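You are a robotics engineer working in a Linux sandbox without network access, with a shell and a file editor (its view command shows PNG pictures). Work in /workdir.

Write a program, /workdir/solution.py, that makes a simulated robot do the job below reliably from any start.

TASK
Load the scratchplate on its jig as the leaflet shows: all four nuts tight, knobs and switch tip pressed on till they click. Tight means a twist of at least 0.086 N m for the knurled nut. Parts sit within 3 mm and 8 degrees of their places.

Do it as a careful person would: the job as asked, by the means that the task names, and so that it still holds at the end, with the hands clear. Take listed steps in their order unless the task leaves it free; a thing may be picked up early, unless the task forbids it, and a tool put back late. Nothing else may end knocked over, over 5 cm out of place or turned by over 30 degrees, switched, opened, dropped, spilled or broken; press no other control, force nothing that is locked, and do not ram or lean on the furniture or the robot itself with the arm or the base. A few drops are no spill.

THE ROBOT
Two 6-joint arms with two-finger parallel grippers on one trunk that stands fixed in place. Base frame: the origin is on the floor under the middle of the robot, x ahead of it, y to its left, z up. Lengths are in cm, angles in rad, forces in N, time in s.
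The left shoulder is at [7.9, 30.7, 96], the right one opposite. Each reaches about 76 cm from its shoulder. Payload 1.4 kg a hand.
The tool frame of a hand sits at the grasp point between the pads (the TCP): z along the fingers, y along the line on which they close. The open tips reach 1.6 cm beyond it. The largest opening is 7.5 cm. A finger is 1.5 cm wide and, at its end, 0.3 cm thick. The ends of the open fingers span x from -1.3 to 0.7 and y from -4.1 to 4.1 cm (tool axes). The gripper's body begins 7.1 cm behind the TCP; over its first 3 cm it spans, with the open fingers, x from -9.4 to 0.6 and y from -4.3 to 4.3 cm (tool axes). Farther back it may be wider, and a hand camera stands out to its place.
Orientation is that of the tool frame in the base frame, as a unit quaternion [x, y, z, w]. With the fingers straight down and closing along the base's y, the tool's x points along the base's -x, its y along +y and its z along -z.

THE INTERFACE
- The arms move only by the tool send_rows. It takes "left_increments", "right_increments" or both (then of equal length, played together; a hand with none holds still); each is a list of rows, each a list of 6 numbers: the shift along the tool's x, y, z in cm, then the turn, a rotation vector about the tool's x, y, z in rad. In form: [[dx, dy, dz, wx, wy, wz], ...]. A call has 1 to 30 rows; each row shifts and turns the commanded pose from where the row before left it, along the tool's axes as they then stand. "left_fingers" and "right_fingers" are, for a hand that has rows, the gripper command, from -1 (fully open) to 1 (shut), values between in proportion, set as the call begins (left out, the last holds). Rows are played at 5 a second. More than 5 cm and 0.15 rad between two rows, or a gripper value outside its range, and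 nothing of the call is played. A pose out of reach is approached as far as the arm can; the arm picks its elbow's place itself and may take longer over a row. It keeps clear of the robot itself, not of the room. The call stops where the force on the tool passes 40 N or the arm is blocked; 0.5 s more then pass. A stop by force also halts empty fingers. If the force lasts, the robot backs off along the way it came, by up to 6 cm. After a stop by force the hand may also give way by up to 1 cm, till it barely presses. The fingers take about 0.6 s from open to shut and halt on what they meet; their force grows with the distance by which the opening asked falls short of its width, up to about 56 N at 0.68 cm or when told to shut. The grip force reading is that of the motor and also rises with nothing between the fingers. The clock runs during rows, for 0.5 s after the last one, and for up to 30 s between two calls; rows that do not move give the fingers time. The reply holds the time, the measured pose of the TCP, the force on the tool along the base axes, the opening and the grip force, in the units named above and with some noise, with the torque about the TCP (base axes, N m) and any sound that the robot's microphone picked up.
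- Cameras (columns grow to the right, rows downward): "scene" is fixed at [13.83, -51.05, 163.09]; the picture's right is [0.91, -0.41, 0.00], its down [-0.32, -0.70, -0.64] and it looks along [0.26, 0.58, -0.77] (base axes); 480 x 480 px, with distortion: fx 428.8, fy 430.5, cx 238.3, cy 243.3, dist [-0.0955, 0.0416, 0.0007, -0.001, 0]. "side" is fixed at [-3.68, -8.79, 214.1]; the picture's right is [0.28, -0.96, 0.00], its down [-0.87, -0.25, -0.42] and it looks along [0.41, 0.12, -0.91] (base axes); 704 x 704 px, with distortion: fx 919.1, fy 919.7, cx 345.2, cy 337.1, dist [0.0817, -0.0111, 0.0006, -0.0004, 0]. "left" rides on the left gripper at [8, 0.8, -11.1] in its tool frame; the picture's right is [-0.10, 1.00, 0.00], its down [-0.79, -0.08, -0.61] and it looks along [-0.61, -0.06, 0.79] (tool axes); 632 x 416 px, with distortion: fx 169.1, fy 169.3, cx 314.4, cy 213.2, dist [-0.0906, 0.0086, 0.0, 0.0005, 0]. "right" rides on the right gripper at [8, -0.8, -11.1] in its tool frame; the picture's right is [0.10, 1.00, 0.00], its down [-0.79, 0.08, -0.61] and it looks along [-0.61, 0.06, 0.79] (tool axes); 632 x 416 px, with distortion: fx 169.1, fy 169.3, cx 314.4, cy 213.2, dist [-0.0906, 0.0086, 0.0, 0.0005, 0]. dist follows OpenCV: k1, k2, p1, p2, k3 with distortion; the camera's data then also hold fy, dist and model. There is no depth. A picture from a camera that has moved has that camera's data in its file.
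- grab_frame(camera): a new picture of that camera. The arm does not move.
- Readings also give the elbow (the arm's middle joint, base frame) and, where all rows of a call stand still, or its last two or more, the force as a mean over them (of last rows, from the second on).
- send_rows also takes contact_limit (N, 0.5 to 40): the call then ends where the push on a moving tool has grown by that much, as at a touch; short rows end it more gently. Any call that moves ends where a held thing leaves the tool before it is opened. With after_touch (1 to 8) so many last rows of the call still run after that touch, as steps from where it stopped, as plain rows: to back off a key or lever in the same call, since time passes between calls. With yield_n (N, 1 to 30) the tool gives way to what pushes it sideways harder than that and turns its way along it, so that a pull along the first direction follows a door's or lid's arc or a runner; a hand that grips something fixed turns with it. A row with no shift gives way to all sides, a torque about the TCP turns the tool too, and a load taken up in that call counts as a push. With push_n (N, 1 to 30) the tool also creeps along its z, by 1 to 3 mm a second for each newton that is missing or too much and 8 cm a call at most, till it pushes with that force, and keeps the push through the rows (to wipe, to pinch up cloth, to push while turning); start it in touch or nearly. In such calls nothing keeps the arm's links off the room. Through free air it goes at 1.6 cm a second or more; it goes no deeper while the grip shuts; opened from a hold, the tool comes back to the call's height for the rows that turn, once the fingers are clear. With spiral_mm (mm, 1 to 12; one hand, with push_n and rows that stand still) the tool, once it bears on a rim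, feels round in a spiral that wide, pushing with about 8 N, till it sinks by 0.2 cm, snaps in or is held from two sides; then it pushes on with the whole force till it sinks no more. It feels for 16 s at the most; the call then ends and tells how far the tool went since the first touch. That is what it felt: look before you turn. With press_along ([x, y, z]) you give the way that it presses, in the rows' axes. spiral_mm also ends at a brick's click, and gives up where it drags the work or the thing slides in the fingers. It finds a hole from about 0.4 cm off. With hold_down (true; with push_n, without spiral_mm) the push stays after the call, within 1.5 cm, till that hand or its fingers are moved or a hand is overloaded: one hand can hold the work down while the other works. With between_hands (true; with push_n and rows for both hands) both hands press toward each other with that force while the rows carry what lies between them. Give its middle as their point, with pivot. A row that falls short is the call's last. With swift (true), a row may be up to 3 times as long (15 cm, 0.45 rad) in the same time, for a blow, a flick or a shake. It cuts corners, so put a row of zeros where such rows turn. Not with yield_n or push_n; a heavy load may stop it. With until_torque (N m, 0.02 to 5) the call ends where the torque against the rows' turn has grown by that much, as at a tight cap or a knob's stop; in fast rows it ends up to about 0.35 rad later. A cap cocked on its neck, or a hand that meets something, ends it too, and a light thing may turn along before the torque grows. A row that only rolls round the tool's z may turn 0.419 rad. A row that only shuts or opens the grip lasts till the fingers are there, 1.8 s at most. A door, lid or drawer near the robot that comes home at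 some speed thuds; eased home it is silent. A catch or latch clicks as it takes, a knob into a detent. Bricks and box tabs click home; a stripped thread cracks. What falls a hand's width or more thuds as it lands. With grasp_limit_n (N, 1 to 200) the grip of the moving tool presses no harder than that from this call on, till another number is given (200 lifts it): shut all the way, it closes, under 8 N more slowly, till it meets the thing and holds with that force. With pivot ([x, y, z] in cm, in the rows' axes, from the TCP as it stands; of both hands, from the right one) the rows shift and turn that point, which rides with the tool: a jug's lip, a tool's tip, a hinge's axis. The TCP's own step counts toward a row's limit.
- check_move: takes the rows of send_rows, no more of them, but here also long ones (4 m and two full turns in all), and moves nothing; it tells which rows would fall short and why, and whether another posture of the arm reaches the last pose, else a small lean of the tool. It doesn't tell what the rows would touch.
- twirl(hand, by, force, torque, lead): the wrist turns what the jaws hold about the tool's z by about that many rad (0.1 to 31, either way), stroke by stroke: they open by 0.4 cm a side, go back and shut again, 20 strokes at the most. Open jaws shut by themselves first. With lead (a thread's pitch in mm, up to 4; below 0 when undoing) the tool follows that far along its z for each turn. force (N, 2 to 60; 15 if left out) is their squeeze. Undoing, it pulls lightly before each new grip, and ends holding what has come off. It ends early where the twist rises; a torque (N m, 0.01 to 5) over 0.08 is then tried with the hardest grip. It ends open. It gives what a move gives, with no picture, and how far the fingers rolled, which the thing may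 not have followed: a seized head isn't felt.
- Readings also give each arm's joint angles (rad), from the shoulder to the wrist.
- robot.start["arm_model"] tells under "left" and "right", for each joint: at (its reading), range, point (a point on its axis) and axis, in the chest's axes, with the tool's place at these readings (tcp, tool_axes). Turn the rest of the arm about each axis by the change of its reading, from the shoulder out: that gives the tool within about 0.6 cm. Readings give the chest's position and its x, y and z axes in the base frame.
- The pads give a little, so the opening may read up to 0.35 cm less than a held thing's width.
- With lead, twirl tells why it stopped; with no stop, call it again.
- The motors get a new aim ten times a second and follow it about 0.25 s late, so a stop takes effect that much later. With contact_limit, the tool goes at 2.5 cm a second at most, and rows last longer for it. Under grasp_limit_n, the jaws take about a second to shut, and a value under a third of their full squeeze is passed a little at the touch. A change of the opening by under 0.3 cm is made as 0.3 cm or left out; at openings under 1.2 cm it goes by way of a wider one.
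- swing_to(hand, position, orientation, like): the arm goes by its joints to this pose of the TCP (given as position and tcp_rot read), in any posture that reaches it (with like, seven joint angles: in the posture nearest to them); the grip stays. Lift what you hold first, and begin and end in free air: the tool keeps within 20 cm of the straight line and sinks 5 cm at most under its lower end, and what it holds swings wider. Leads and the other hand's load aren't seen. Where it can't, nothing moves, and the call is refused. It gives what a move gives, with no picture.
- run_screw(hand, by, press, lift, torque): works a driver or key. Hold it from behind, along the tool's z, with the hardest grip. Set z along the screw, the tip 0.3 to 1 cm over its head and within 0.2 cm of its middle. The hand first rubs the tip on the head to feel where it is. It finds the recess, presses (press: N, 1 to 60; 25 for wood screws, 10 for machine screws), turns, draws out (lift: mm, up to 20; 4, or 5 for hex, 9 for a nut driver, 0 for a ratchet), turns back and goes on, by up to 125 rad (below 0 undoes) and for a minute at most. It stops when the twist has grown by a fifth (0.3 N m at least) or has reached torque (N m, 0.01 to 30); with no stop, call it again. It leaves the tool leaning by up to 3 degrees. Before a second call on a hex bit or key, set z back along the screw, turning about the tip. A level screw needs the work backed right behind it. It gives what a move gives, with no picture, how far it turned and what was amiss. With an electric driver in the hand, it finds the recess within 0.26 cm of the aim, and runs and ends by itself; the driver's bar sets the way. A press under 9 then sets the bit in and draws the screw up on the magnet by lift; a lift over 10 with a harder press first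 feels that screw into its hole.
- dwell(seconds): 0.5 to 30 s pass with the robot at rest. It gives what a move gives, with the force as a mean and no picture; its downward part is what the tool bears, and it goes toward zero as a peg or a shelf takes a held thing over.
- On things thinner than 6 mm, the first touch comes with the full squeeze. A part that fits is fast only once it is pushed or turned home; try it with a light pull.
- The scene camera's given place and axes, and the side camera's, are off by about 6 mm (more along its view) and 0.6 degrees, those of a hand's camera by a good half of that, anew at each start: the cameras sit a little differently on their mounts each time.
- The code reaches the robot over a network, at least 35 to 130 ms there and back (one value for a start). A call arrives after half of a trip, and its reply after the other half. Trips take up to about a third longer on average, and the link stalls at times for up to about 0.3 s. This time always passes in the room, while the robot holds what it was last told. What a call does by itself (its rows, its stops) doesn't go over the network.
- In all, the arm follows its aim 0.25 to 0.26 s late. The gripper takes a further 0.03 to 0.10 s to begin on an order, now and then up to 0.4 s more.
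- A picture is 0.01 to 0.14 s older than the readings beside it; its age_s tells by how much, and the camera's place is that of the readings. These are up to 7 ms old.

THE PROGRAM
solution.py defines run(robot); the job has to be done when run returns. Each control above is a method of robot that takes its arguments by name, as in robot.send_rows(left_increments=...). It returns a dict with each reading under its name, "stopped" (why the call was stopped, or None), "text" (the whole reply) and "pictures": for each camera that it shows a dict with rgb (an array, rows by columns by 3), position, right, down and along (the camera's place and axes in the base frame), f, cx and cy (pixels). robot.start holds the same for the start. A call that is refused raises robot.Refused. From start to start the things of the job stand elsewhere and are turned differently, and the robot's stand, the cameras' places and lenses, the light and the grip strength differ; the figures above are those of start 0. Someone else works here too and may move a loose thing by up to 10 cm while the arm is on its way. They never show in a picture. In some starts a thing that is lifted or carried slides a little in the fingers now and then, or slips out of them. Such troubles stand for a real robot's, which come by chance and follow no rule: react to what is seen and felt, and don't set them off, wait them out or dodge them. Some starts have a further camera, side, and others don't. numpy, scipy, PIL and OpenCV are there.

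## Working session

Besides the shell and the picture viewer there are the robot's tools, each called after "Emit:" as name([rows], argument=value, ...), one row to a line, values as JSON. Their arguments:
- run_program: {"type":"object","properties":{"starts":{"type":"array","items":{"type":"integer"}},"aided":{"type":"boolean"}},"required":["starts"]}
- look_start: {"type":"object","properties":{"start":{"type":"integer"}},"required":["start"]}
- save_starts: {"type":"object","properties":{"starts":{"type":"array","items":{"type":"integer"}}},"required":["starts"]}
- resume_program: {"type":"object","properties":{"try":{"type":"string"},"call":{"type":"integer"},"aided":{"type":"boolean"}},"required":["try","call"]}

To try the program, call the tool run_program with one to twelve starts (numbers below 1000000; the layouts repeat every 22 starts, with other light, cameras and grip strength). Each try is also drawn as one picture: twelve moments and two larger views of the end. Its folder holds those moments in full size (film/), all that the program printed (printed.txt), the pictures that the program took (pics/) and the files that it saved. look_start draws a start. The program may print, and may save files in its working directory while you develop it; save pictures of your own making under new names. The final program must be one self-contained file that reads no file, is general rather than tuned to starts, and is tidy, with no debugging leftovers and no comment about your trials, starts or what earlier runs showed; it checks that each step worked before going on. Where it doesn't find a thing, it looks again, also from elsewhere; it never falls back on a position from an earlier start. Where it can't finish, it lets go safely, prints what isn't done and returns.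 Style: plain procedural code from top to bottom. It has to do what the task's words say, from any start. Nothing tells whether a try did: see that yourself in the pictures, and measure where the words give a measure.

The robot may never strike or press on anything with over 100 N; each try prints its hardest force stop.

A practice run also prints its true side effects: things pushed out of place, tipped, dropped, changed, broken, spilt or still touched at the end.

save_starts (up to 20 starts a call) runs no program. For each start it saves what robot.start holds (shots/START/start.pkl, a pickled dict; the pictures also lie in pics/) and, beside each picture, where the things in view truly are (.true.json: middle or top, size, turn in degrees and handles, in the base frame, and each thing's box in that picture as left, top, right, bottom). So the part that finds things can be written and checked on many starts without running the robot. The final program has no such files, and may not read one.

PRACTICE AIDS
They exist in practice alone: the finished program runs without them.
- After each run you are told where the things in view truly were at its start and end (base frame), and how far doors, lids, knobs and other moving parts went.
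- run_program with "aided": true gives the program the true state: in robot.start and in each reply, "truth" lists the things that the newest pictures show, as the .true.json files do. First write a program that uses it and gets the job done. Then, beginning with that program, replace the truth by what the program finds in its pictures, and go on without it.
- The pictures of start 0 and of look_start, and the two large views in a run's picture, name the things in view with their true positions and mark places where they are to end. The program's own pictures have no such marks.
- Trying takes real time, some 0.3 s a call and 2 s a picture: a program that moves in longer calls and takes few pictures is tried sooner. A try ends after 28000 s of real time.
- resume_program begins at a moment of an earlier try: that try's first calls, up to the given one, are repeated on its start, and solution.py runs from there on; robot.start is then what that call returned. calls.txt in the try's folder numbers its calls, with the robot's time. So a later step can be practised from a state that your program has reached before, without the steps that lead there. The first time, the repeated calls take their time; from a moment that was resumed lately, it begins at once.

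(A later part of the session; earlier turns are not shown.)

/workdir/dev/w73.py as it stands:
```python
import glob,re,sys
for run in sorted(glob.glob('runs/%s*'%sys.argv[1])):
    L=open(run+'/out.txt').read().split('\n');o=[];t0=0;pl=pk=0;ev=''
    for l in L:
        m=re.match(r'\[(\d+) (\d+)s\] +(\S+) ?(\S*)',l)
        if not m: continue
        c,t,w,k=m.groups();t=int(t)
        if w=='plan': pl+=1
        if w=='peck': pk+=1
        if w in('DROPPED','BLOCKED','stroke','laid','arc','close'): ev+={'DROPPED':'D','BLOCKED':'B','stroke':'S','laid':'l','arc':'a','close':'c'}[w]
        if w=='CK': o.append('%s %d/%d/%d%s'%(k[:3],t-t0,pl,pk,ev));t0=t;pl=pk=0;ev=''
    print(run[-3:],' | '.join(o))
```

Emit:
run_program(starts=[261,233,234,235,236,237,238,240,241,242,243,244])

```text
start 261: the program ran to its end; ended at 2017 s after 923 calls; force stops 0; side effects: none; picture: runs/044_start261/film.png
truly, at the start (base frame, cm): single-coil pickup middle [42.3, 30.8, 75.0], turned 71.0 degrees; pickup cap middle [44.1, 19.7, 74.9], turned -82.0 degrees; single-coil pickup middle [44.9, 38.1, 75.0], turned 96.0 degrees; pickup cap middle [44.1, 14.1, 74.9], turned -90.0 degrees; single-coil pickup middle [40.8, 24.1, 75.0], turned -90.0 degrees; pickup cap middle [40.3, 9.4, 74.9], turned -114.0 degrees; toggle switch middle [54.3, 8.6, 76.5], turned 103.0 degrees; potentiometer middle [35.4, 17.7, 75.8], turned 154.0 degrees; potentiometer middle [45.8, -16.5, 75.8], turned -32.0 degrees; output jack middle [35.6, 2.0, 75.5], turned -174.0 degrees; tortoiseshell scratchplate middle [59.8, -8.8, 75.3], turned -90.0 degrees; knurled nut middle [39.1, 3.6, 75.5], turned -90.0 degrees; knurled nut middle [39.1, -0.2, 75.5], turned -90.0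 degrees; knurled nut middle [39.1, -4.0, 75.5], turned -90.0 degrees; knurled nut middle [39.1, -7.8, 75.5], turned -90.0 degrees; dome knob middle [36.6, -19.1, 74.9], turned 160.0 degrees
truly, at the end (base frame, cm): single-coil pickup middle [62.2, 30.5, 77.2], turned 90.0 degrees; pickup cap middle [62.2, 24.9, 77.4], turned -90.0 degrees; single-coil pickup middle [62.2, 19.3, 77.2], turned 90.0 degrees; pickup cap middle [62.2, 30.5, 77.4], turned -90.0 degrees; single-coil pickup middle [62.2, 24.9, 77.2], turned -90.0 degrees; pickup cap middle [62.2, 19.3, 77.4], turned -90.0 degrees; toggle switch middle [54.9, 27.8, 77.5], turned -91.0 degrees; potentiometer middle [54.6, 23.0, 77.9], turned -91.0 degrees; potentiometer middle [54.6, 18.2, 77.9], turned -91.0 degrees; output jack middle [56.1, 13.5, 76.9], turned -91.0 degrees; tortoiseshell scratchplate middle [59.8, 23.2, 77.7], turned -90.0 degrees; knurled nut middle [54.9, 27.8, 78.1], turned -67.0 degrees; knurled nut middle [54.9, 18.1, 78.1], turned -78.0 degrees; knurled nut middle [54.9, 23.0, 78.1], turned -60.0 degrees; knurled nut middle [56.1, 13.5, 78.1], turned -80.0 degrees; dome knob middle [54.9, 18.1, 79.4], turned 160.0 degrees
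The scratchplate is loaded.

start 233: the program ran to its end; ended at 1767 s after 780 calls; force stops 0; side effects: none; picture: runs/044_start233/film.png
truly, at the start (base frame, cm): single-coil pickup middle [52.6, 36.7, 75.0], turned 174.0 degrees; pickup cap middle [43.4, 37.1, 74.9], turned -143.0 degrees; single-coil pickup middle [50.4, 12.3, 75.0], turned -89.0 degrees; pickup cap middle [49.8, 28.5, 74.9], turned 91.0 degrees; single-coil pickup middle [47.5, 22.1, 75.0], turned 61.0 degrees; pickup cap middle [41.9, 11.0, 74.9], turned -24.0 degrees; toggle switch middle [50.3, 3.9, 76.5], turned 32.0 degrees; potentiometer middle [40.0, 3.0, 75.8], turned 4.0 degrees; potentiometer middle [51.5, -8.6, 75.8], turned 7.0 degrees; output jack middle [54.1, -20.0, 75.5], turned -134.0 degrees; tortoiseshell scratchplate middle [66.6, -7.7, 75.3], turned -88.0 degrees; knurled nut middle [44.1, 3.6, 75.5], turned -90.0 degrees; knurled nut middle [44.1, -0.2, 75.5], turned -90.0 degrees; knurled nut middle [44.1, -4.0, 75.5], turned -90.0 degrees; knurled nut middle [44.1, -7.8, 75.5], turned -90.0 degrees; dome knob middle [39.7, -9.4, 74.9], turned -79.0 degrees
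truly, at the end (base frame, cm): single-coil pickup middle [67.2, 25.0, 77.2], turned 90.0 degrees; pickup cap middle [67.2, 19.3, 77.4], turned 90.0 degrees; single-coil pickup middle [67.2, 30.6, 77.2], turned -90.0 degrees; pickup cap middle [67.2, 30.5, 77.4], turned 90.0 degrees; pickup cap middle [67.2, 24.9, 77.4], turned 90.0 degrees; toggle switch middle [59.9, 27.8, 77.5], turned 87.0 degrees; potentiometer middle [59.6, 23.0, 77.9], turned -93.0 degrees; potentiometer middle [59.6, 18.2, 77.9], turned -90.0 degrees; output jack middle [61.1, 13.5, 76.9], turned -93.0 degrees; tortoiseshell scratchplate middle [64.7, 23.2, 77.7], turned -90.0 degrees; knurled nut middle [59.9, 27.8, 78.1], turned -83.0 degrees; knurled nut middle [59.9, 23.0, 78.1], turned -85.0 degrees; knurled nut middle [59.9, 18.2, 78.1], turned -88.0 degrees; knurled nut middle [61.1, 13.5, 78.1], turned -128.0 degrees; dome knob middle [59.9, 23.0, 79.4], turned -78.0 degrees; dome knob middle [59.9, 18.2, 79.4], turned -52.0 degrees
The scratchplate is loaded.

start 234: the program ran to its end; ended at 1730 s after 772 calls; force stops 0; side effects: none; picture: runs/044_start234/film.png
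truly, at the start (base frame, cm): single-coil pickup middle [39.5, 39.1, 75.0], turned 118.0 degrees; pickup cap middle [37.3, 20.7, 74.9], turned -101.0 degrees; single-coil pickup middle [30.4, 39.3, 75.0], turned 176.0 degrees; pickup cap middle [38.7, 13.4, 74.9], turned -96.0 degrees; single-coil pickup middle [38.5, 28.6, 75.0], turned -79.0 degrees; pickup cap middle [40.9, 7.2, 74.9], turned -70.0 degrees; toggle switch middle [44.6, -6.6, 76.5], turned -110.0 degrees; potentiometer middle [38.8, -0.9, 75.8], turned 82.0 degrees; potentiometer middle [38.5, -6.0, 75.8], turned -122.0 degrees; output jack middle [44.0, -11.6, 75.5], turned 98.0 degrees; tortoiseshell scratchplate middle [56.5, -7.6, 75.3], turned -92.0 degrees; knurled nut middle [34.1, 3.6, 75.5], turned -90.0 degrees; knurled nut middle [34.1, -0.2, 75.5], turned -90.0 degrees; knurled nut middle [34.1, -4.0, 75.5], turned -90.0 degrees; knurled nut middle [34.1, -7.8, 75.5], turned -90.0 degrees; dome knob middle [38.7, -16.0, 74.9], turned -75.0 degrees
truly, at the end (base frame, cm): single-coil pickup middle [57.2, 19.4, 77.2], turned 90.0 degrees; pickup cap middle [57.3, 30.6, 77.4], turned -90.0 degrees; single-coil pickup middle [57.2, 25.0, 77.2], turned 90.0 degrees; pickup cap middle [57.3, 25.0, 77.4], turned -90.0 degrees; single-coil pickup middle [57.2, 30.6, 77.2], turned -90.0 degrees; pickup cap middle [57.2, 19.4, 77.4], turned -90.0 degrees; toggle switch middle [49.9, 27.7, 77.5], turned -91.0 degrees; potentiometer middle [49.6, 18.2, 77.9], turned -92.0 degrees; potentiometer middle [49.6, 23.0, 77.9], turned -90.0 degrees; output jack middle [51.1, 13.5, 76.9], turned 89.0 degrees; tortoiseshell scratchplate middle [54.8, 23.3, 77.7], turned -90.0 degrees; knurled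 nut middle [49.9, 18.1, 78.1], turned -90.0 degrees; knurled nut middle [51.1, 13.5, 78.1], turned -84.0 degrees; knurled nut middle [49.9, 27.7, 78.1], turned -101.0 degrees; knurled nut middle [49.9, 23.0, 78.1], turned -78.0 degrees; dome knob middle [49.9, 23.0, 79.4], turned -75.0 degrees
The scratchplate is loaded.

start 235: the program ran to its end; ended at 2015 s after 927 calls; force stops 0; side effects: none; picture: runs/044_start235/film.png
truly, at the start (base frame, cm): single-coil pickup middle [41.4, 36.4, 75.0], turned 108.0 degrees; pickup cap middle [38.3, 18.5, 74.9], turned 90.0 degrees; single-coil pickup middle [41.7, 28.6, 75.0], turned -84.0 degrees; pickup cap middle [41.1, 13.4, 74.9], turned -90.0 degrees; single-coil pickup middle [42.3, 23.8, 75.0], turned -90.0 degrees; pickup cap middle [55.6, 7.2, 74.9], turned -64.0 degrees; toggle switch middle [46.3, -12.7, 76.5], turned -130.0 degrees; potentiometer middle [43.3, 8.7, 75.8], turned 27.0 degrees; potentiometer middle [47.5, 2.4, 75.8], turned 167.0 degrees; output jack middle [47.9, -8.5, 75.5], turned -172.0 degrees; tortoiseshell scratchplate middle [59.8, -8.7, 75.3], turned -90.0 degrees; knurled nut middle [39.1, 3.6, 75.5], turned -90.0 degrees; knurled nut middle [39.1, -0.2, 75.5], turned -90.0 degrees; knurled nut middle [39.1, -4.0, 75.5], turned -90.0 degrees; knurled nut middle [39.1, -7.8, 75.5], turned -90.0 degrees; dome knob middle [47.7, 7.4, 74.9], turned -165.0 degrees
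truly, at the end (base frame, cm): single-coil pickup middle [62.2, 19.4, 77.2], turned 90.0 degrees; pickup cap middle [62.2, 25.0, 77.4], turned 90.0 degrees; single-coil pickup middle [62.2, 25.0, 77.2], turned -90.0 degrees; pickup cap middle [62.2, 30.6, 77.4], turned -90.0 degrees; single-coil pickup middle [62.2, 30.6, 77.2], turned -90.0 degrees; pickup cap middle [62.2, 19.4, 77.4], turned -90.0 degrees; toggle switch middle [54.9, 27.8, 77.5], turned -91.0 degrees; potentiometer middle [54.6, 18.2, 77.9], turned -92.0 degrees; potentiometer middle [54.6, 23.0, 77.9], turned -93.0 degrees; output jack middle [56.1, 13.5, 76.9], turned -90.0 degrees; tortoiseshell scratchplate middle [59.8, 23.3, 77.7], turned -90.0 degrees; knurled nut middle [54.9, 27.8, 78.1], turned 152.0 degrees; knurled nut middle [54.9, 23.0, 78.1], turned -76.0 degrees; knurled nut middle [54.9, 18.2, 78.1], turned -75.0 degrees; knurled nut middle [56.1, 13.5, 78.1], turned -111.0 degrees; dome knob middle [54.9, 23.0, 79.4], turned 134.0 degrees
The scratchplate is loaded.

start 236: the program ran to its end; ended at 1511 s after 701 calls; force stops 0; side effects: none; picture: runs/044_start236/film.png
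truly, at the start (base frame, cm): single-coil pickup middle [39.7, 42.2, 75.0], turned -39.0 degrees; pickup cap middle [32.0, 39.7, 74.9], turned 7.0 degrees; single-coil pickup middle [39.4, 34.0, 75.0], turned -89.0 degrees; pickup cap middle [39.1, 18.2, 74.9], turned -91.0 degrees; single-coil pickup middle [34.7, 24.9, 75.0], turned -83.0 degrees; pickup cap middle [37.1, 14.7, 74.9], turned -89.0 degrees; toggle switch middle [30.7, 20.2, 76.5], turned -28.0 degrees; potentiometer middle [41.8, 5.5, 75.8], turned -79.0 degrees; potentiometer middle [43.4, -8.2, 75.8], turned 179.0 degrees; output jack middle [41.1, -14.6, 75.5], turned 118.0 degrees; tortoiseshell scratchplate middle [57.5, -2.9, 75.3], turned -92.0 degrees; knurled nut middle [34.1, 8.6, 75.5], turned -90.0 degrees; knurled nut middle [34.1, 4.8, 75.5], turned -90.0 degrees; knurled nut middle [34.1, 1.0, 75.5], turned -90.0 degrees; knurled nut middle [34.1, -2.8, 75.5], turned -90.0 degrees; dome knob middle [42.3, 23.1, 74.9], turned 1.0 degrees
truly, at the end (base frame, cm): single-coil pickup middle [57.2, 24.4, 77.2], turned -90.0 degrees; pickup cap middle [57.2, 24.4, 77.4], turned -90.0 degrees; single-coil pickup middle [57.2, 30.0, 77.2], turned -90.0 degrees; pickup cap middle [57.2, 35.6, 77.4], turned -90.0 degrees; single-coil pickup middle [57.2, 35.6, 77.2], turned -90.0 degrees; pickup cap middle [57.2, 30.0, 77.4], turned -90.0 degrees; toggle switch middle [49.9, 32.8, 77.5], turned -94.0 degrees; potentiometer middle [49.6, 28.0, 77.9], turned -91.0 degrees; potentiometer middle [49.6, 23.2, 77.9], turned -92.0 degrees; output jack middle [51.1, 18.5, 76.9], turned 88.0 degrees; tortoiseshell scratchplate middle [54.8, 28.3, 77.7], turned -90.0 degrees; knurled nut middle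 [49.9, 28.0, 78.1], turned -67.0 degrees; knurled nut middle [49.9, 23.2, 78.1], turned -88.0 degrees; knurled nut middle [51.1, 18.5, 78.1], turned -91.0 degrees; knurled nut middle [49.9, 32.8, 78.1], turned -131.0 degrees; dome knob middle [49.9, 23.2, 79.4], turned 2.0 degrees
The scratchplate is loaded.

start 237: the program ran to its end; ended at 1417 s after 615 calls; force stops 0; side effects: none; picture: runs/044_start237/film.png
truly, at the start (base frame, cm): single-coil pickup middle [35.6, 48.2, 75.0], turned 49.0 degrees; pickup cap middle [39.9, 32.6, 74.9], turned -80.0 degrees; single-coil pickup middle [41.5, 41.5, 75.0], turned -90.0 degrees; pickup cap middle [37.4, 25.2, 74.9], turned -78.0 degrees; single-coil pickup middle [36.9, 37.2, 75.0], turned -92.0 degrees; pickup cap middle [29.9, 29.2, 74.9], turned -2.0 degrees; toggle switch middle [56.1, 18.5, 76.5], turned -38.0 degrees; potentiometer middle [46.4, 17.0, 75.8], turned -25.0 degrees; potentiometer middle [41.1, -0.3, 75.8], turned -21.0 degrees; output jack middle [41.5, 6.2, 75.5], turned -8.0 degrees; tortoiseshell scratchplate middle [54.8, 1.2, 75.3], turned -90.0 degrees; knurled nut middle [34.1, 13.6, 75.5], turned -90.0 degrees; knurled nut middle [34.1, 9.8, 75.5], turned -90.0 degrees; knurled nut middle [34.1, 6.0, 75.5], turned -90.0 degrees; knurled nut middle [34.1, 2.2, 75.5], turned -90.0 degrees; dome knob middle [43.9, -8.2, 74.9], turned -5.0 degrees
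truly, at the end (base frame, cm): single-coil pickup middle [57.2, 29.4, 77.2], turned 89.0 degrees; pickup cap middle [57.2, 35.0, 77.4], turned -90.0 degrees; single-coil pickup middle [57.2, 40.6, 77.2], turned -90.0 degrees; pickup cap middle [57.2, 40.6, 77.4], turned -89.0 degrees; single-coil pickup middle [57.2, 35.0, 77.2], turned -90.0 degrees; pickup cap middle [57.2, 29.4, 77.4], turned -90.0 degrees; toggle switch middle [49.9, 37.8, 77.5], turned 92.0 degrees; potentiometer middle [49.6, 33.0, 77.9], turned -93.0 degrees; potentiometer middle [49.5, 28.2, 77.9], turned -91.0 degrees; output jack middle [51.1, 23.5, 76.9], turned -92.0 degrees; tortoiseshell scratchplate middle [54.8, 33.2, 77.7], turned -90.0 degrees; knurled nut middle [49.9, 37.8, 78.1], turned -89.0 degrees; knurled nut middle [49.9, 32.9, 78.1], turned -50.0 degrees; knurled nut middle [49.9, 28.2, 78.1], turned -68.0 degrees; knurled nut middle [51.1, 23.5, 78.1], turned 143.0 degrees; dome knob middle [49.9, 28.2, 79.4], turned -4.0 degrees
The scratchplate is loaded.

start 238: the program ran to its end; ended at 1426 s after 605 calls; force stops 0; side effects: none; picture: runs/044_start238/film.png
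truly, at the start (base frame, cm): single-coil pickup middle [17.4, 45.9, 75.0], turned 83.0 degrees; pickup cap middle [9.6, 52.9, 74.9], turned -146.0 degrees; single-coil pickup middle [15.2, 63.7, 75.0], turned 134.0 degrees; pickup cap middle [25.6, 40.7, 74.9], turned -40.0 degrees; single-coil pickup middle [30.5, 45.5, 75.0], turned -133.0 degrees; pickup cap middle [29.8, 36.3, 74.9], turned -50.0 degrees; toggle switch middle [38.4, 40.3, 76.5], turned 92.0 degrees; potentiometer middle [47.4, 49.8, 75.8], turned 8.0 degrees; potentiometer middle [49.4, 24.2, 75.8], turned -38.0 degrees; output jack middle [41.7, 29.4, 75.5], turned -61.0 degrees; tortoiseshell scratchplate middle [61.2, 39.5, 75.3], turned -37.0 degrees; knurled nut middle [32.2, 30.2, 75.5], turned -45.0 degrees; knurled nut middle [34.9, 27.5, 75.5], turned -45.0 degrees; knurled nut middle [37.5, 24.8, 75.5], turned -45.0 degrees; knurled nut middle [40.2, 22.1, 75.5], turned -45.0 degrees; dome knob middle [42.7, 13.0, 74.9], turned 129.0 degrees
truly, at the end (base frame, cm): single-coil pickup middle [37.3, 57.7, 77.2], turned -45.0 degrees; pickup cap middle [37.3, 57.7, 77.4], turned 135.0 degrees; single-coil pickup middle [33.4, 61.7, 77.2], turned 135.0 degrees; pickup cap middle [33.4, 61.7, 77.4], turned -45.0 degrees; single-coil pickup middle [29.4, 65.6, 77.2], turned -45.0 degrees; pickup cap middle [29.4, 65.7, 77.4], turned -45.0 degrees; toggle switch middle [26.2, 58.5, 77.5], turned 132.0 degrees; potentiometer middle [32.8, 51.4, 77.9], turned -47.0 degrees; output jack middle [37.2, 49.2, 76.9], turned -46.0 degrees; tortoiseshell scratchplate middle [32.9, 58.8, 77.7], turned -45.0 degrees; knurled nut middle [29.7, 55.1, 78.1], turned -36.0 degrees; knurled nut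 middle [26.2, 58.5, 78.1], turned -37.0 degrees; knurled nut middle [33.0, 51.7, 78.1], turned -63.0 degrees; knurled nut middle [37.2, 49.2, 78.1], turned -61.0 degrees; dome knob middle [33.0, 51.7, 79.4], turned 129.0 degrees; dome knob middle [29.7, 55.1, 79.4], turned 134.0 degrees
The scratchplate is loaded.

start 240: the program ran to its end; ended at 1810 s after 837 calls; force stops 0; side effects: none; picture: runs/044_start240/film.png
truly, at the start (base frame, cm): single-coil pickup middle [53.1, 44.2, 75.0], turned -101.0 degrees; pickup cap middle [48.3, 23.1, 74.9], turned -79.0 degrees; single-coil pickup middle [46.2, 33.7, 75.0], turned -93.0 degrees; pickup cap middle [45.1, 18.2, 74.9], turned -87.0 degrees; single-coil pickup middle [47.3, 28.6, 75.0], turned -102.0 degrees; pickup cap middle [47.5, 14.1, 74.9], turned -92.0 degrees; toggle switch middle [58.5, 11.8, 76.5], turned -78.0 degrees; potentiometer middle [50.4, 8.1, 75.8], turned -21.0 degrees; potentiometer middle [48.6, 0.9, 75.8], turned -106.0 degrees; output jack middle [50.9, -14.0, 75.5], turned -15.0 degrees; tortoiseshell scratchplate middle [62.9, -3.2, 75.3], turned -90.0 degrees; knurled nut middle [44.1, 8.6, 75.5], turned -90.0 degrees; knurled nut middle [44.1, 4.8, 75.5], turned -90.0 degrees; knurled nut middle [44.1, 1.0, 75.5], turned -90.0 degrees; knurled nut middle [44.1, -2.8, 75.5], turned -90.0 degrees; dome knob middle [46.9, -13.9, 74.9], turned -67.0 degrees
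truly, at the end (base frame, cm): single-coil pickup middle [67.2, 24.4, 77.2], turned -90.0 degrees; pickup cap middle [67.1, 30.0, 77.4], turned -90.0 degrees; single-coil pickup middle [67.2, 35.6, 77.2], turned -90.0 degrees; pickup cap middle [67.1, 24.4, 77.4], turned -90.0 degrees; single-coil pickup middle [67.2, 30.0, 77.2], turned -90.0 degrees; pickup cap middle [67.1, 35.6, 77.4], turned -90.0 degrees; toggle switch middle [59.9, 32.8, 77.5], turned -90.0 degrees; potentiometer middle [59.6, 23.2, 77.9], turned -93.0 degrees; potentiometer middle [59.6, 28.0, 77.9], turned -90.0 degrees; output jack middle [61.1, 18.5, 76.9], turned 88.0 degrees; tortoiseshell scratchplate middle [64.7, 28.2, 77.7], turned -90.0 degrees; knurled nut middle [59.9, 32.8, 78.1], turned -64.0 degrees; knurled nut middle [59.9, 28.0, 78.1], turned -59.0 degrees; knurled nut middle [59.9, 23.2, 78.1], turned -82.0 degrees; knurled nut middle [61.1, 18.5, 78.1], turned -105.0 degrees; dome knob middle [59.9, 23.2, 79.4], turned -65.0 degrees
The scratchplate is loaded.

start 241: the program ran to its end; ended at 1663 s after 720 calls; force stops 0; side effects: none; picture: runs/044_start241/film.png
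truly, at the start (base frame, cm): single-coil pickup middle [49.0, 38.7, 75.0], turned 83.0 degrees; pickup cap middle [36.0, 35.1, 74.9], turned -175.0 degrees; single-coil pickup middle [46.2, 29.2, 75.0], turned -98.0 degrees; pickup cap middle [39.7, 18.5, 74.9], turned 127.0 degrees; single-coil pickup middle [42.3, 23.8, 75.0], turned -90.0 degrees; pickup cap middle [38.4, 10.7, 74.9], turned -15.0 degrees; toggle switch middle [46.7, -5.9, 76.5], turned -81.0 degrees; potentiometer middle [47.4, -18.9, 75.8], turned 28.0 degrees; potentiometer middle [41.2, -20.3, 75.8], turned 91.0 degrees; output jack middle [46.9, 16.2, 75.5], turned 149.0 degrees; tortoiseshell scratchplate middle [59.8, -8.8, 75.3], turned -90.0 degrees; knurled nut middle [39.1, 3.6, 75.5], turned -90.0 degrees; knurled nut middle [39.1, -0.2, 75.5], turned -90.0 degrees; knurled nut middle [39.1, -4.0, 75.5], turned -90.0 degrees; knurled nut middle [39.1, -7.8, 75.5], turned -90.0 degrees; dome knob middle [52.2, 7.3, 74.9], turned -40.0 degrees
truly, at the end (base frame, cm): single-coil pickup middle [62.2, 19.4, 77.2], turned 90.0 degrees; pickup cap middle [62.2, 19.4, 77.4], turned 90.0 degrees; single-coil pickup middle [62.2, 30.6, 77.2], turned -90.0 degrees; pickup cap middle [62.1, 30.6, 77.4], turned 90.0 degrees; single-coil pickup middle [62.2, 25.0, 77.2], turned -90.0 degrees; pickup cap middle [62.2, 25.0, 77.4], turned 90.0 degrees; toggle switch middle [54.9, 27.8, 77.5], turned -90.0 degrees; potentiometer middle [54.5, 23.0, 77.9], turned -91.0 degrees; potentiometer middle [54.5, 18.2, 77.9], turned -90.0 degrees; output jack middle [56.1, 13.5, 76.9], turned 87.0 degrees; tortoiseshell scratchplate middle [59.8, 23.3, 77.7], turned -90.0 degrees; knurled nut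 middle [54.9, 27.8, 78.1], turned -79.0 degrees; knurled nut middle [54.9, 23.0, 78.1], turned -79.0 degrees; knurled nut middle [54.9, 18.2, 78.1], turned -74.0 degrees; knurled nut middle [56.1, 13.5, 78.1], turned -27.0 degrees; dome knob middle [54.9, 18.2, 79.4], turned -39.0 degrees
The scratchplate is loaded.

start 242: the program ran to its end; ended at 1465 s after 647 calls; force stops 0; side effects: none; picture: runs/044_start242/film.png
truly, at the start (base frame, cm): single-coil pickup middle [38.9, 47.7, 75.0], turned -37.0 degrees; pickup cap middle [41.1, 28.5, 74.9], turned -99.0 degrees; single-coil pickup middle [42.5, 39.0, 75.0], turned -104.0 degrees; pickup cap middle [39.8, 21.6, 74.9], turned 75.0 degrees; single-coil pickup middle [42.1, 33.4, 75.0], turned -90.0 degrees; pickup cap middle [49.3, 24.5, 74.9], turned 7.0 degrees; toggle switch middle [54.9, 17.8, 76.5], turned -1.0 degrees; potentiometer middle [45.4, 5.1, 75.8], turned 20.0 degrees; potentiometer middle [45.3, -3.5, 75.8], turned 79.0 degrees; output jack middle [48.1, 12.9, 75.5], turned 170.0 degrees; tortoiseshell scratchplate middle [59.8, 1.2, 75.3], turned -90.0 degrees; knurled nut middle [39.1, 13.6, 75.5], turned -90.0 degrees; knurled nut middle [39.1, 9.8, 75.5], turned -90.0 degrees; knurled nut middle [39.1, 6.0, 75.5], turned -90.0 degrees; knurled nut middle [39.1, 2.2, 75.5], turned -90.0 degrees; dome knob middle [43.5, -8.3, 74.9], turned -59.0 degrees
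truly, at the end (base frame, cm): single-coil pickup middle [62.2, 29.4, 77.2], turned -90.0 degrees; pickup cap middle [62.2, 35.1, 77.4], turned -90.0 degrees; single-coil pickup middle [62.2, 40.6, 77.2], turned -90.0 degrees; pickup cap middle [62.2, 40.6, 77.4], turned 91.0 degrees; single-coil pickup middle [62.2, 35.0, 77.2], turned -90.0 degrees; pickup cap middle [62.2, 29.5, 77.4], turned -90.0 degrees; toggle switch middle [54.9, 37.8, 77.5], turned 87.0 degrees; potentiometer middle [54.6, 33.0, 77.9], turned -92.0 degrees; potentiometer middle [54.6, 28.2, 77.9], turned -91.0 degrees; output jack middle [56.1, 23.5, 76.9], turned -91.0 degrees; tortoiseshell scratchplate middle [59.8, 33.3, 77.7], turned -90.0 degrees; knurled nut middle [54.9, 37.8, 78.1], turned -61.0 degrees; knurled nut middle [56.1, 23.5, 78.1], turned -107.0 degrees; knurled nut middle [55.0, 28.2, 78.1], turned -83.0 degrees; knurled nut middle [54.9, 33.0, 78.1], turned -56.0 degrees; dome knob middle [55.0, 28.2, 79.4], turned -59.0 degrees
The scratchplate is loaded.

start 243: the program ran to its end; ended at 2235 s after 1026 calls; force stops 0; side effects: none; picture: runs/044_start243/film.png
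truly, at the start (base frame, cm): single-coil pickup middle [48.8, 32.6, 75.0], turned -69.0 degrees; pickup cap middle [43.8, 20.3, 74.9], turned -93.0 degrees; single-coil pickup middle [64.0, 40.6, 75.0], turned -89.0 degrees; pickup cap middle [56.0, 6.5, 74.9], turned 99.0 degrees; single-coil pickup middle [47.8, 14.8, 75.0], turned -94.0 degrees; pickup cap middle [46.0, 9.3, 74.9], turned -88.0 degrees; toggle switch middle [53.8, -9.5, 76.5], turned 54.0 degrees; potentiometer middle [51.9, -18.9, 75.8], turned 113.0 degrees; potentiometer middle [51.9, -3.4, 75.8], turned 4.0 degrees; output jack middle [40.4, -1.8, 75.5], turned -152.0 degrees; tortoiseshell scratchplate middle [64.8, -8.7, 75.3], turned -90.0 degrees; knurled nut middle [44.1, 3.6, 75.5], turned -90.0 degrees; knurled nut middle [44.1, -0.2, 75.5], turned -90.0 degrees; knurled nut middle [44.1, -4.0, 75.5], turned -90.0 degrees; knurled nut middle [44.1, -7.8, 75.5], turned -90.0 degrees; dome knob middle [53.5, 1.7, 74.9], turned -177.0 degrees
truly, at the end (base frame, cm): single-coil pickup middle [67.2, 30.6, 77.2], turned -90.0 degrees; pickup cap middle [67.1, 19.4, 77.4], turned -90.0 degrees; single-coil pickup middle [67.2, 19.4, 77.2], turned -90.0 degrees; pickup cap middle [67.1, 30.6, 77.4], turned 90.0 degrees; single-coil pickup middle [67.2, 25.0, 77.2], turned -90.0 degrees; pickup cap middle [67.2, 25.0, 77.4], turned -90.0 degrees; toggle switch middle [59.9, 27.8, 77.5], turned 89.0 degrees; potentiometer middle [59.6, 18.2, 77.9], turned -92.0 degrees; potentiometer middle [59.6, 23.0, 77.9], turned -92.0 degrees; output jack middle [61.1, 13.5, 76.9], turned -91.0 degrees; tortoiseshell scratchplate middle [64.7, 23.2, 77.7], turned -90.0 degrees; knurled nut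 middle [59.9, 23.0, 78.1], turned -86.0 degrees; knurled nut middle [59.9, 27.8, 78.1], turned 132.0 degrees; knurled nut middle [59.9, 18.2, 78.1], turned -93.0 degrees; knurled nut middle [61.1, 13.5, 78.1], turned -94.0 degrees; dome knob middle [59.9, 18.2, 79.4], turned -177.0 degrees
The scratchplate is loaded.

start 244: the program ran to its end; ended at 2329 s after 1057 calls; force stops 0; side effects: pg tip on the floor; picture: runs/044_start244/film.png
truly, at the start (base frame, cm): single-coil pickup middle [51.4, 35.7, 75.0], turned -145.0 degrees; pickup cap middle [44.7, 20.2, 74.9], turned -161.0 degrees; single-coil pickup middle [45.8, 28.2, 75.0], turned -84.0 degrees; pickup cap middle [45.3, 13.1, 74.9], turned -85.0 degrees; single-coil pickup middle [42.4, 38.1, 75.0], turned -134.0 degrees; pickup cap middle [51.6, 6.9, 74.9], turned -98.0 degrees; toggle switch middle [49.7, -5.9, 76.5], turned -130.0 degrees; potentiometer middle [54.1, 13.4, 75.8], turned 34.0 degrees; potentiometer middle [45.8, -20.0, 75.8], turned 76.0 degrees; output jack middle [48.2, -11.6, 75.5], turned 0.0 degrees; tortoiseshell scratchplate middle [65.8, -4.9, 75.3], turned -87.0 degrees; knurled nut middle [44.1, 3.6, 75.5], turned -90.0 degrees; knurled nut middle [44.1, -0.2, 75.5], turned -90.0 degrees; knurled nut middle [44.1, -4.0, 75.5], turned -90.0 degrees; knurled nut middle [44.1, -7.8, 75.5], turned -90.0 degrees; dome knob middle [54.0, -14.8, 74.9], turned 105.0 degrees
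truly, at the end (base frame, cm): single-coil pickup middle [67.2, 24.9, 77.2], turned -90.0 degrees; pickup cap middle [67.2, 19.3, 77.4], turned -91.0 degrees; single-coil pickup middle [67.2, 30.6, 77.2], turned -90.0 degrees; pickup cap middle [67.2, 24.9, 77.4], turned -91.0 degrees; single-coil pickup middle [67.2, 19.3, 77.2], turned -90.0 degrees; pickup cap middle [67.3, 30.5, 77.4], turned -91.0 degrees; toggle switch middle [59.9, 27.8, 77.5], turned -91.0 degrees; potentiometer middle [59.6, 18.2, 77.9], turned -91.0 degrees; potentiometer middle [59.6, 23.0, 77.9], turned -92.0 degrees; output jack middle [61.1, 13.5, 76.9], turned 91.0 degrees; tortoiseshell scratchplate middle [64.8, 23.2, 77.7], turned -90.0 degrees; knurled nut middle [59.9, 18.2, 78.1], turned -77.0 degrees; knurled nut middle [59.9, 27.8, 78.1], turned -68.0 degrees; knurled nut middle [61.1, 13.5, 78.1], turned -100.0 degrees; knurled nut middle [59.9, 23.0, 78.1], turned -74.0 degrees; dome knob middle [54.0, -14.8, 74.9], turned 104.0 degrees
Stopped because the tip was not found. Not done: tip, knob, knob.
```

```bash
cd /workdir; ls runs | tail -20; awk '/CK nut/{n++} n>=4' runs/044_start244/out.txt | cut -c1-220 | head -150
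```

```text
043_start226
043_start227
043_start228
043_start229
043_start230
043_start231
043_start232
043_start239
044_start233
044_start234
044_start235
044_start236
044_start237
044_start238
044_start240
044_start241
044_start242
044_start243
044_start244
044_start261
[950 2168s] CK nut [0. 0. 0. 0. 0. 0.]
[958 2185s] tip [0, 2] inf [-13.783  -2.091   0.42 ] [-0.821  0.572  0.   ] [(0.02621891349554062, np.float64(1.0)), (0.024211401119828224, np.float64(-1.0))]
[1011 2264s] tip [0, 2] inf [-25.754  -1.128   0.42 ] [ 0.007 -1.    -0.   ] [(0.05605129525065422, np.float64(1.0)), (0.0689752995967865, np.float64(-1.0))]
[1057 2329s] real 3144.815 cpu 230.908 rss 295
```

```bash
cd /workdir; python3 dev/w73.py 044 | cut -c1-250; ls runs/044_start244
```

```text
233 pic 122/1/1 | pic 41/1/1 | pic 35/1/1 | cap 38/1/2 | cap 42/1/1 | cap 73/2/1 | pot 38/1/1 | pot 80/1/10 | jac 35/1/2 | swi 36/1/1 | pla 116/2/1ll | nut 195/1/1a | nut 202/1/1a | nut 211/1/1a | nut 216/1/0a | tip 165/3/3 | kno 62/1/5 | kno 56/1/5
234 pic 185/1/1 | pic 105/1/18 | pic 37/1/1 | cap 40/1/1 | cap 41/1/1 | cap 30/1/1 | pot 43/1/1 | pot 64/1/7 | jac 68/1/2 | swi 33/1/1 | pla 48/1/1l | nut 218/1/1aaa | nut 177/1/1a | nut 169/1/1a | nut 166/1/0a | tip 147/3/1 | kno 53/1/2 | kno 101/1/
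235 pic 120/1/1 | pic 263/5/1DccScc | pic 40/1/1 | cap 32/1/1 | cap 37/1/1 | cap 38/1/1 | pot 42/1/2 | pot 32/1/1 | jac 28/1/1 | swi 41/1/1 | pla 49/1/2l | nut 194/1/1a | nut 175/1/1a | nut 178/1/1a | nut 179/1/0a | tip 448/8/19B | kno 39/1/1 | kno 7
236 pic 108/1/1 | pic 28/1/1 | pic 94/1/13 | cap 39/1/1 | cap 41/1/1 | cap 35/1/1 | pot 38/1/1 | pot 38/1/1 | jac 33/1/1 | swi 33/1/1 | pla 39/1/1l | nut 197/1/1a | nut 175/1/1a | nut 181/1/1a | nut 165/1/0a | tip 186/3/1B | kno 39/1/1 | kno 39/1/1
237 pic 116/1/1 | pic 38/1/1 | pic 79/2/1Sc | cap 36/1/1 | cap 35/1/1 | cap 33/1/1 | pot 33/1/2 | pot 36/1/1 | jac 29/1/1 | swi 32/1/1 | pla 51/1/2l | nut 185/1/1a | nut 177/1/1aa | nut 168/1/1a | nut 183/1/0a | tip 96/2/1 | kno 44/1/1 | kno 42/1/1
238 pic 123/1/1 | pic 46/1/2 | pic 42/1/1 | cap 35/1/1 | cap 31/1/1 | cap 39/1/1 | pot 36/1/1 | pot 31/1/1 | jac 31/1/1 | swi 31/1/1 | pla 49/1/1l | nut 180/1/1a | nut 186/1/1a | nut 189/1/1a | nut 171/1/0a | tip 115/3/4B | kno 42/1/1 | kno 45/1/1
240 pic 113/1/1 | pic 39/1/1 | pic 91/2/1Sc | cap 38/1/1 | cap 40/1/1 | cap 37/1/1 | pot 31/1/1 | pot 38/1/3 | jac 157/2/20 | swi 33/1/1 | pla 40/1/1l | nut 199/1/1a | nut 194/1/1a | nut 201/1/1a | nut 212/1/0a | tip 125/2/6 | kno 54/1/2 | kno 164/3/
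241 pic 121/1/1 | pic 38/1/1 | pic 149/2/19 | cap 36/1/1 | cap 46/1/1 | cap 42/1/1 | pot 100/2/1 | pot 90/4/1 | jac 34/1/1 | swi 41/1/2 | pla 43/1/1l | nut 182/1/1a | nut 189/1/1a | nut 174/1/1a | nut 182/1/0a | tip 113/2/1 | kno 44/1/1 | kno 34/1/1
242 pic 106/1/1 | pic 34/1/1 | pic 51/1/5 | cap 54/1/1 | cap 50/1/1 | cap 74/2/1 | pot 37/1/1 | pot 36/1/1 | jac 42/1/2 | swi 32/1/1 | pla 42/1/1l | nut 178/1/1a | nut 180/1/1aa | nut 172/1/1a | nut 174/1/0a | tip 110/2/5 | kno 42/1/1 | kno 47/1/2
243 pic 168/1/1 | pic 48/1/4 | pic 88/1/12 | cap 35/1/1 | cap 44/1/1 | cap 33/1/1 | pot 246/3/36 | pot 126/4/2c | jac 37/1/1 | swi 88/1/13 | pla 208/4/12DDl | nut 220/1/2a | nut 194/1/1a | nut 198/1/1a | nut 196/1/0a | tip 153/3/1 | kno 48/1/3 | kno 
244 pic 121/1/4 | pic 95/2/3Sc | pic 646/14/19ScDcScScScScScScScSc | cap 36/1/1 | cap 36/1/1 | cap 33/1/1 | pot 92/2/1 | pot 157/2/20 | jac 32/1/1 | swi 28/1/1 | pla 99/3/3l | nut 189/1/1a | nut 202/1/1a | nut 206/1/1a | nut 196/1/0a
261 pic 306/3/1 | pic 60/2/1c | pic 155/2/21 | cap 37/1/1 | cap 40/1/1 | cap 33/1/1 | pot 40/1/1 | pot 37/1/1 | jac 35/1/1 | swi 54/2/1 | pla 145/1/24l | nut 163/1/1a | nut 169/1/1a | nut 172/1/1a | nut 181/1/0a | tip 253/4/14 | kno 37/1/1 | kno 96/1
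calls.txt
ck105.pkl
ck389.pkl
ck405.pkl
ck423.pkl
ck438.pkl
ck482.pkl
ck557.pkl
ck573.pkl
ck588.pkl
ck63.pkl
ck639.pkl
ck712.pkl
ck788.pkl
ck873.pkl
ck950.pkl
film
film.png
out.txt
pics
printed.txt
solution.py
state.pkl
views.pks
```

```bash
cd /workdir; cat runs/044_start244/printed.txt | tail -30 | cut -c1-220; sed -n '950,1060p' runs/044_start244/calls.txt | cut -c1-200
```

```text
Stopped because the tip was not found. Not done: tip, knob, knob.
950 2168.0 s grab_frame
951 2169.4 s send_rows
952 2174.6 s send_rows
953 2175.7 s dwell
954 2175.7 s grab_frame
955 2182.7 s send_rows
956 2184.1 s send_rows
957 2185.2 s dwell
958 2185.2 s grab_frame
959 2191.9 s send_rows
960 2192.7 s send_rows
961 2193.8 s dwell
962 2193.9 s grab_frame
963 2195.9 s send_rows
964 2197.0 s dwell
965 2197.1 s grab_frame
966 2200.6 s send_rows
967 2201.7 s dwell
968 2201.7 s grab_frame
969 2203.6 s send_rows
970 2204.6 s dwell
971 2204.7 s grab_frame
972 2207.1 s send_rows
973 2208.2 s dwell
974 2208.2 s grab_frame
975 2210.5 s send_rows
976 2211.6 s dwell
977 2211.6 s grab_frame
978 2213.6 s send_rows
979 2214.7 s dwell
980 2214.7 s grab_frame
981 2216.6 s send_rows
982 2217.6 s dwell
983 2217.7 s grab_frame
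984 2220.0 s send_rows
985 2221.0 s dwell
986 2221.1 s grab_frame
987 2225.6 s send_rows
988 2227.1 s send_rows
989 2232.1 s send_rows
990 2233.2 s dwell
991 2233.3 s grab_frame
992 2235.4 s send_rows
993 2236.5 s dwell
994 2236.5 s grab_frame
995 2238.8 s send_rows
996 2239.9 s dwell
997 2239.9 s grab_frame
998 2241.4 s send_rows
999 2242.4 s dwell
1000 2242.5 s grab_frame
1001 2244.9 s send_rows
1002 2246.0 s dwell
1003 2246.1 s grab_frame
1004 2252.4 s send_rows
1005 2254.1 s send_rows
1006 2257.3 s send_rows
1007 2258.4 s dwell
1008 2258.4 s grab_frame
1009 2263.5 s send_rows
1010 2264.5 s dwell
1011 2264.6 s grab_frame
1012 2269.2 s send_rows
1013 2270.3 s dwell
1014 2270.4 s grab_frame
1015 2272.6 s send_rows
1016 2273.7 s dwell
1017 2273.8 s grab_frame
1018 2276.9 s send_rows
1019 2277.9 s dwell
1020 2278.0 s grab_frame
1021 2279.8 s send_rows
1022 2280.9 s dwell
1023 2281.0 s grab_frame
1024 2283.4 s send_rows
1025 2284.5 s dwell
1026 2284.6 s grab_frame
1027 2286.8 s send_rows
1028 2287.9 s dwell
1029 2287.9 s grab_frame
1030 2289.8 s send_rows
1031 2290.9 s dwell
1032 2291.0 s grab_frame
1033 2292.8 s send_rows
1034 2293.9 s dwell
1035 2293.9 s grab_frame
1036 2296.2 s send_rows
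1037 2297.3 s dwell
1038 2297.3 s grab_frame
1039 2301.6 s send_rows
1040 2303.2 s send_rows
1041 2307.8 s send_rows
1042 2308.9 s dwell
1043 2308.9 s grab_frame
1044 2311.0 s send_rows
1045 2312.0 s dwell
1046 2312.1 s grab_frame
1047 2314.4 s send_rows
1048 2315.5 s dwell
1049 2315.6 s grab_frame
1050 2317.0 s send_rows
1051 2318.1 s dwell
1052 2318.2 s grab_frame
1053 2320.6 s send_rows
1054 2321.7 s dwell
1055 2321.7 s grab_frame
1056 2327.1 s send_rows
1057 2328.8 s send_rows
```

```bash
cd /workdir; wc -l src/*; cat src/g_fasten.py
```

```text
   368 src/a_core.py
   330 src/b_see.py
   667 src/c_parts.py
   564 src/d_plan.py
   455 src/e_hands.py
   243 src/f_job.py
   177 src/g_fasten.py
    41 src/h_run.py
  2845 total


# ---------------------------------------------------- nuts, knobs and tip

SHAFT_TOPS = (5.96, 5.72, 5.72)
THREAD_TOP = 4.28
PITCH = 0.075
NUT_TWIST = 0.13
NUT_PRESS = 10.0
NUT_OPENING = 2.4


def stud_at(target):
    return int(np.argmin([norm(target[:2, 3] - stud) for stud in STUDS]))


def free_arc(hand, stud, tool, maps):
    """The first and last heading of the widest clockwise arc round a stud that a tool pose about the origin can follow."""
    headings = outward(hand, stud) + np.arange(1.8, -1.81, -0.1)
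    poses = flat(*stud, headings) @ tool
    elbows = inverse(hand, read_pose(hand, poses))[0][:, 2]
    free = (arm_room(hand, poses) > 0.1) & (elbows > 0.72) & (clearance(raised(poses, 0.15), NUT_OPENING + 0.3, maps) > 0)
    runs = [run for run in np.split(np.arange(len(free)), np.flatnonzero(np.diff(free)) + 1) if free[run[0]]]
    run = max(runs, key=len, default=[18])
    spare = max(0, len(run) - 25) // 2
    return headings[run[spare]], headings[run[-1 - spare]]


def nut_arc(hand, stud):
    """A tool pose about the origin for turning a nut, as upright as the reach allows, and the ends of its arc."""
    maps, options = height_maps(), []
    for lean in np.arange(0.1, 0.8, 0.05):
        tool = pad_pose(lean, PLATE_TOP + 0.02, PLATE_TOP + 0.4)
        first, last = free_arc(hand, stud, tool, maps)
        options.append((np.log(first - last + 0.01) - 2.5 * lean, tool, first, last))
    _, tool, first, last = max(options, key=lambda option: option[0])
    if first - last < 0.3:
        raise Trouble("a nut is out of reach")
    return tool, first, last


def swing(hand, stud, tool, heading, step, wait, shake=0, depth=0.0, **options):
    """Turn the hand round a stud to a heading, by step a row and after some rows of waiting; returns how far it got.

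    With a depth it presses down meanwhile, so that the part under the nut is not lifted out of its pocket."""
    arm = state[hand]
    start = heading + wrap(hand_angles(arm["aim"])[0] - heading)
    headings = np.r_[[start] * wait, np.linspace(start, heading, int(abs(heading - start) / step) + 2)[1:]]
    poses = flat(*stud, headings) @ tool
    reads = list(pressing(hand, commands(hand, poses), depth * (np.arange(len(poses)) >= wait)))
    if step < 0.15:
        reads = fine_steps(hand, arm["command"], reads)
    arm["aim"] = poses[-1]
    play(hand, reads + (shaken(hand, reads[-1], shake, 0.6) if shake else []), swift=step > 0.15, **options)
    return abs(wrap(hand_angles(arm["aim"])[0] - start))


def has_nut(hand):
    return abs(reading(hand, "gripper_width") - 1.48) < 0.2


def run_down(hand, stud, tool, first, last, height):
    """Run a nut nearly down from a height, in quick strokes with a light grip; False if the fingers keep missing it."""
    misses, depth = 0, NUT_PRESS * give(hand, measured(hand))[1]
    note("    depth", depth)
    while height > PLATE_TOP + 0.05 and misses < 3:
        level = raised(tool, max(0.08, height - PLATE_TOP - 0.2))
        angle = swing(hand, stud, level, last, 0.3, 1, depth=depth, opening=1.25, grasp_limit_n=200)
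        misses = 0 if has_nut(hand) else misses + 1
        height -= has_nut(hand) * angle * PITCH / (2 * np.pi)
        swing(hand, stud, level, first, 0.3, 1, 3, opening=NUT_OPENING)
        learn(hand, 0.4)
    return misses < 3


def tighten(hand, stud, tool, first, last, firm):
    """Turn a nut on with a hard grip. firm counts how often the twist has passed what is asked for; two is enough."""
    misses = 0
    for _ in range(20):
        swing(hand, stud, tool, max(last, first - (0.5 if firm else 1.0)), 0.14, 4, depth=0.3,
              opening=0, grasp_limit_n=50, until_torque=NUT_TWIST)
        resists = "torque" in (state["reply"]["stopped"] or "") or reading(hand, "wrist_torque")[2] > NUT_TWIST + 0.1
        firm, misses = (firm + resists, 0) if has_nut(hand) else (firm, misses + 1)
        note("    tighten", abs(wrap(hand_angles(state[hand]["aim"])[0] - first)), resists, reading(hand, "gripper_width"), reading(hand, "wrist_torque")[2], lag(hand)[:3])
        if firm > 1 or misses > 1:
            break
        swing(hand, stud, raised(tool, 0.04), first, 0.28, 3, 4, opening=NUT_OPENING, grasp_limit_n=200)
        note("    back", lag(hand)[:3], state[hand]["lead"][:3])
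        if norm(lag(hand)[:3]) > 0.45:
            break
        learn(hand, 0.3)
    fingers(hand, NUT_OPENING, rows=4)
    return firm


def nut_height(hand, nut, stud):
    """How high on its stud the nut is seen, and how well its edges fit there."""
    view = look(hand)
    pose, fit = max((search_pose([view], SHAPES["nut"], nudges(shift(*stud, z), 0.05, 3), surroundings(nut))
                     for z in np.arange(PLATE_TOP - 0.1, 4.6, 0.05)), key=lambda found: found[1])
    note("  nut at", pose[2, 3], fit, agree(), tr(nut))
    return pose[2, 3], fit


def set_on_bushing(hand, target):
    """Bring the held nut down on its bushing, over the shaft where there is one."""
    index = stud_at(target)
    if index < len(SHAFT_TOPS):
        return lower(hand, target, SHAFT_TOPS[index])
    if not come_over(hand, raised(target, 0.35)):
        return False
    return descend(hand, raised(target, -0.15) @ inv(state[hand]["held"]["grip"]), 0.02)


def screw_on(hand, target):
    """Set the held nut on its bushing, start it, run it down and tighten it."""
    nut, index = state[hand]["held"], stud_at(target)
    stud, top = STUDS[index], BUSHING_TOPS[index]
    tool = inv(nut["grip"])
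    tool = turn(2, -hand_angles(tool)[0]) @ shift(0, 0, top) @ tool
    first, last = free_arc(hand, stud, tool, height_maps(nut))
    if first > last:
        target = flat(*stud, yaw_of(turn(2, first) @ tool @ nut["grip"]), top)
    if not set_on_bushing(hand, target):
        return False
    if first > last:
        swing(hand, stud, raised(tool, -0.15), last, 0.12, 0)
    let_go(hand)
    nut["pose"], height, firm = target, THREAD_TOP, 0
    for _ in range(6):
        try:
            tool, first, last = nut_arc(hand, stud)
            note("  arc", hand_angles(tool), first, last)
            start = flat(*stud, first) @ tool
            travel(hand, raised(start, 1.6), NUT_OPENING)
            look(hand)
            settle(hand, raised(start, 0.3), within=0.08)
            if run_down(hand, stud, tool, first, last, height):
                firm = tighten(hand, stud, tool, first, last, firm)
            move(hand, raised(state[hand]["aim"], 1.6), step=0.6, rest=2)
        except Blocked:
            fingers(hand, NUT_OPENING)
            back_off()
            continue
        height, fit = nut_height(hand, nut, stud)
        if firm > 1:
            nut["pose"] = shift(*stud, PLATE_TOP)
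            return True
        if fit < 0.2:
            forget(nut)
            return False
    raise Trouble("a nut does not get tight")


def clicked():
    return any("snap" in sound or "click" in sound for sound in state["heard"])


def press_on(hand, target):
    """Put the held knob or tip on its shaft and press, harder and harder, till it clicks."""
    part, state["heard"] = state[hand]["held"], []
    if not lower(hand, target, SHAFT_TOPS[stud_at(target)]) and not clicked():
        return False
    start, rise = where(hand), give(hand, measured(hand))[1]
    for force in range(5, 36, 3):
        carry(hand, where(hand))
        if clicked() or misfit(part, target)[0] > 0.7:
            break
        glide(hand, [raised(start, corner_of(where(hand))[2] - corner_of(start)[2])] * 2, force * rise, 0.4)
        note("    press", force, where(hand)[:3, 3] - start[:3, 3], part["pose"][2, 3], reading(hand, "ft_force"))
    if not clicked():
        move(hand, where(hand), raised(where(hand), 2.0), step=0.5)
        return False
    let_go(hand)
    part["pose"] = raised(target, -0.1)
    note("  pressed on", tr(part))
    return True
```

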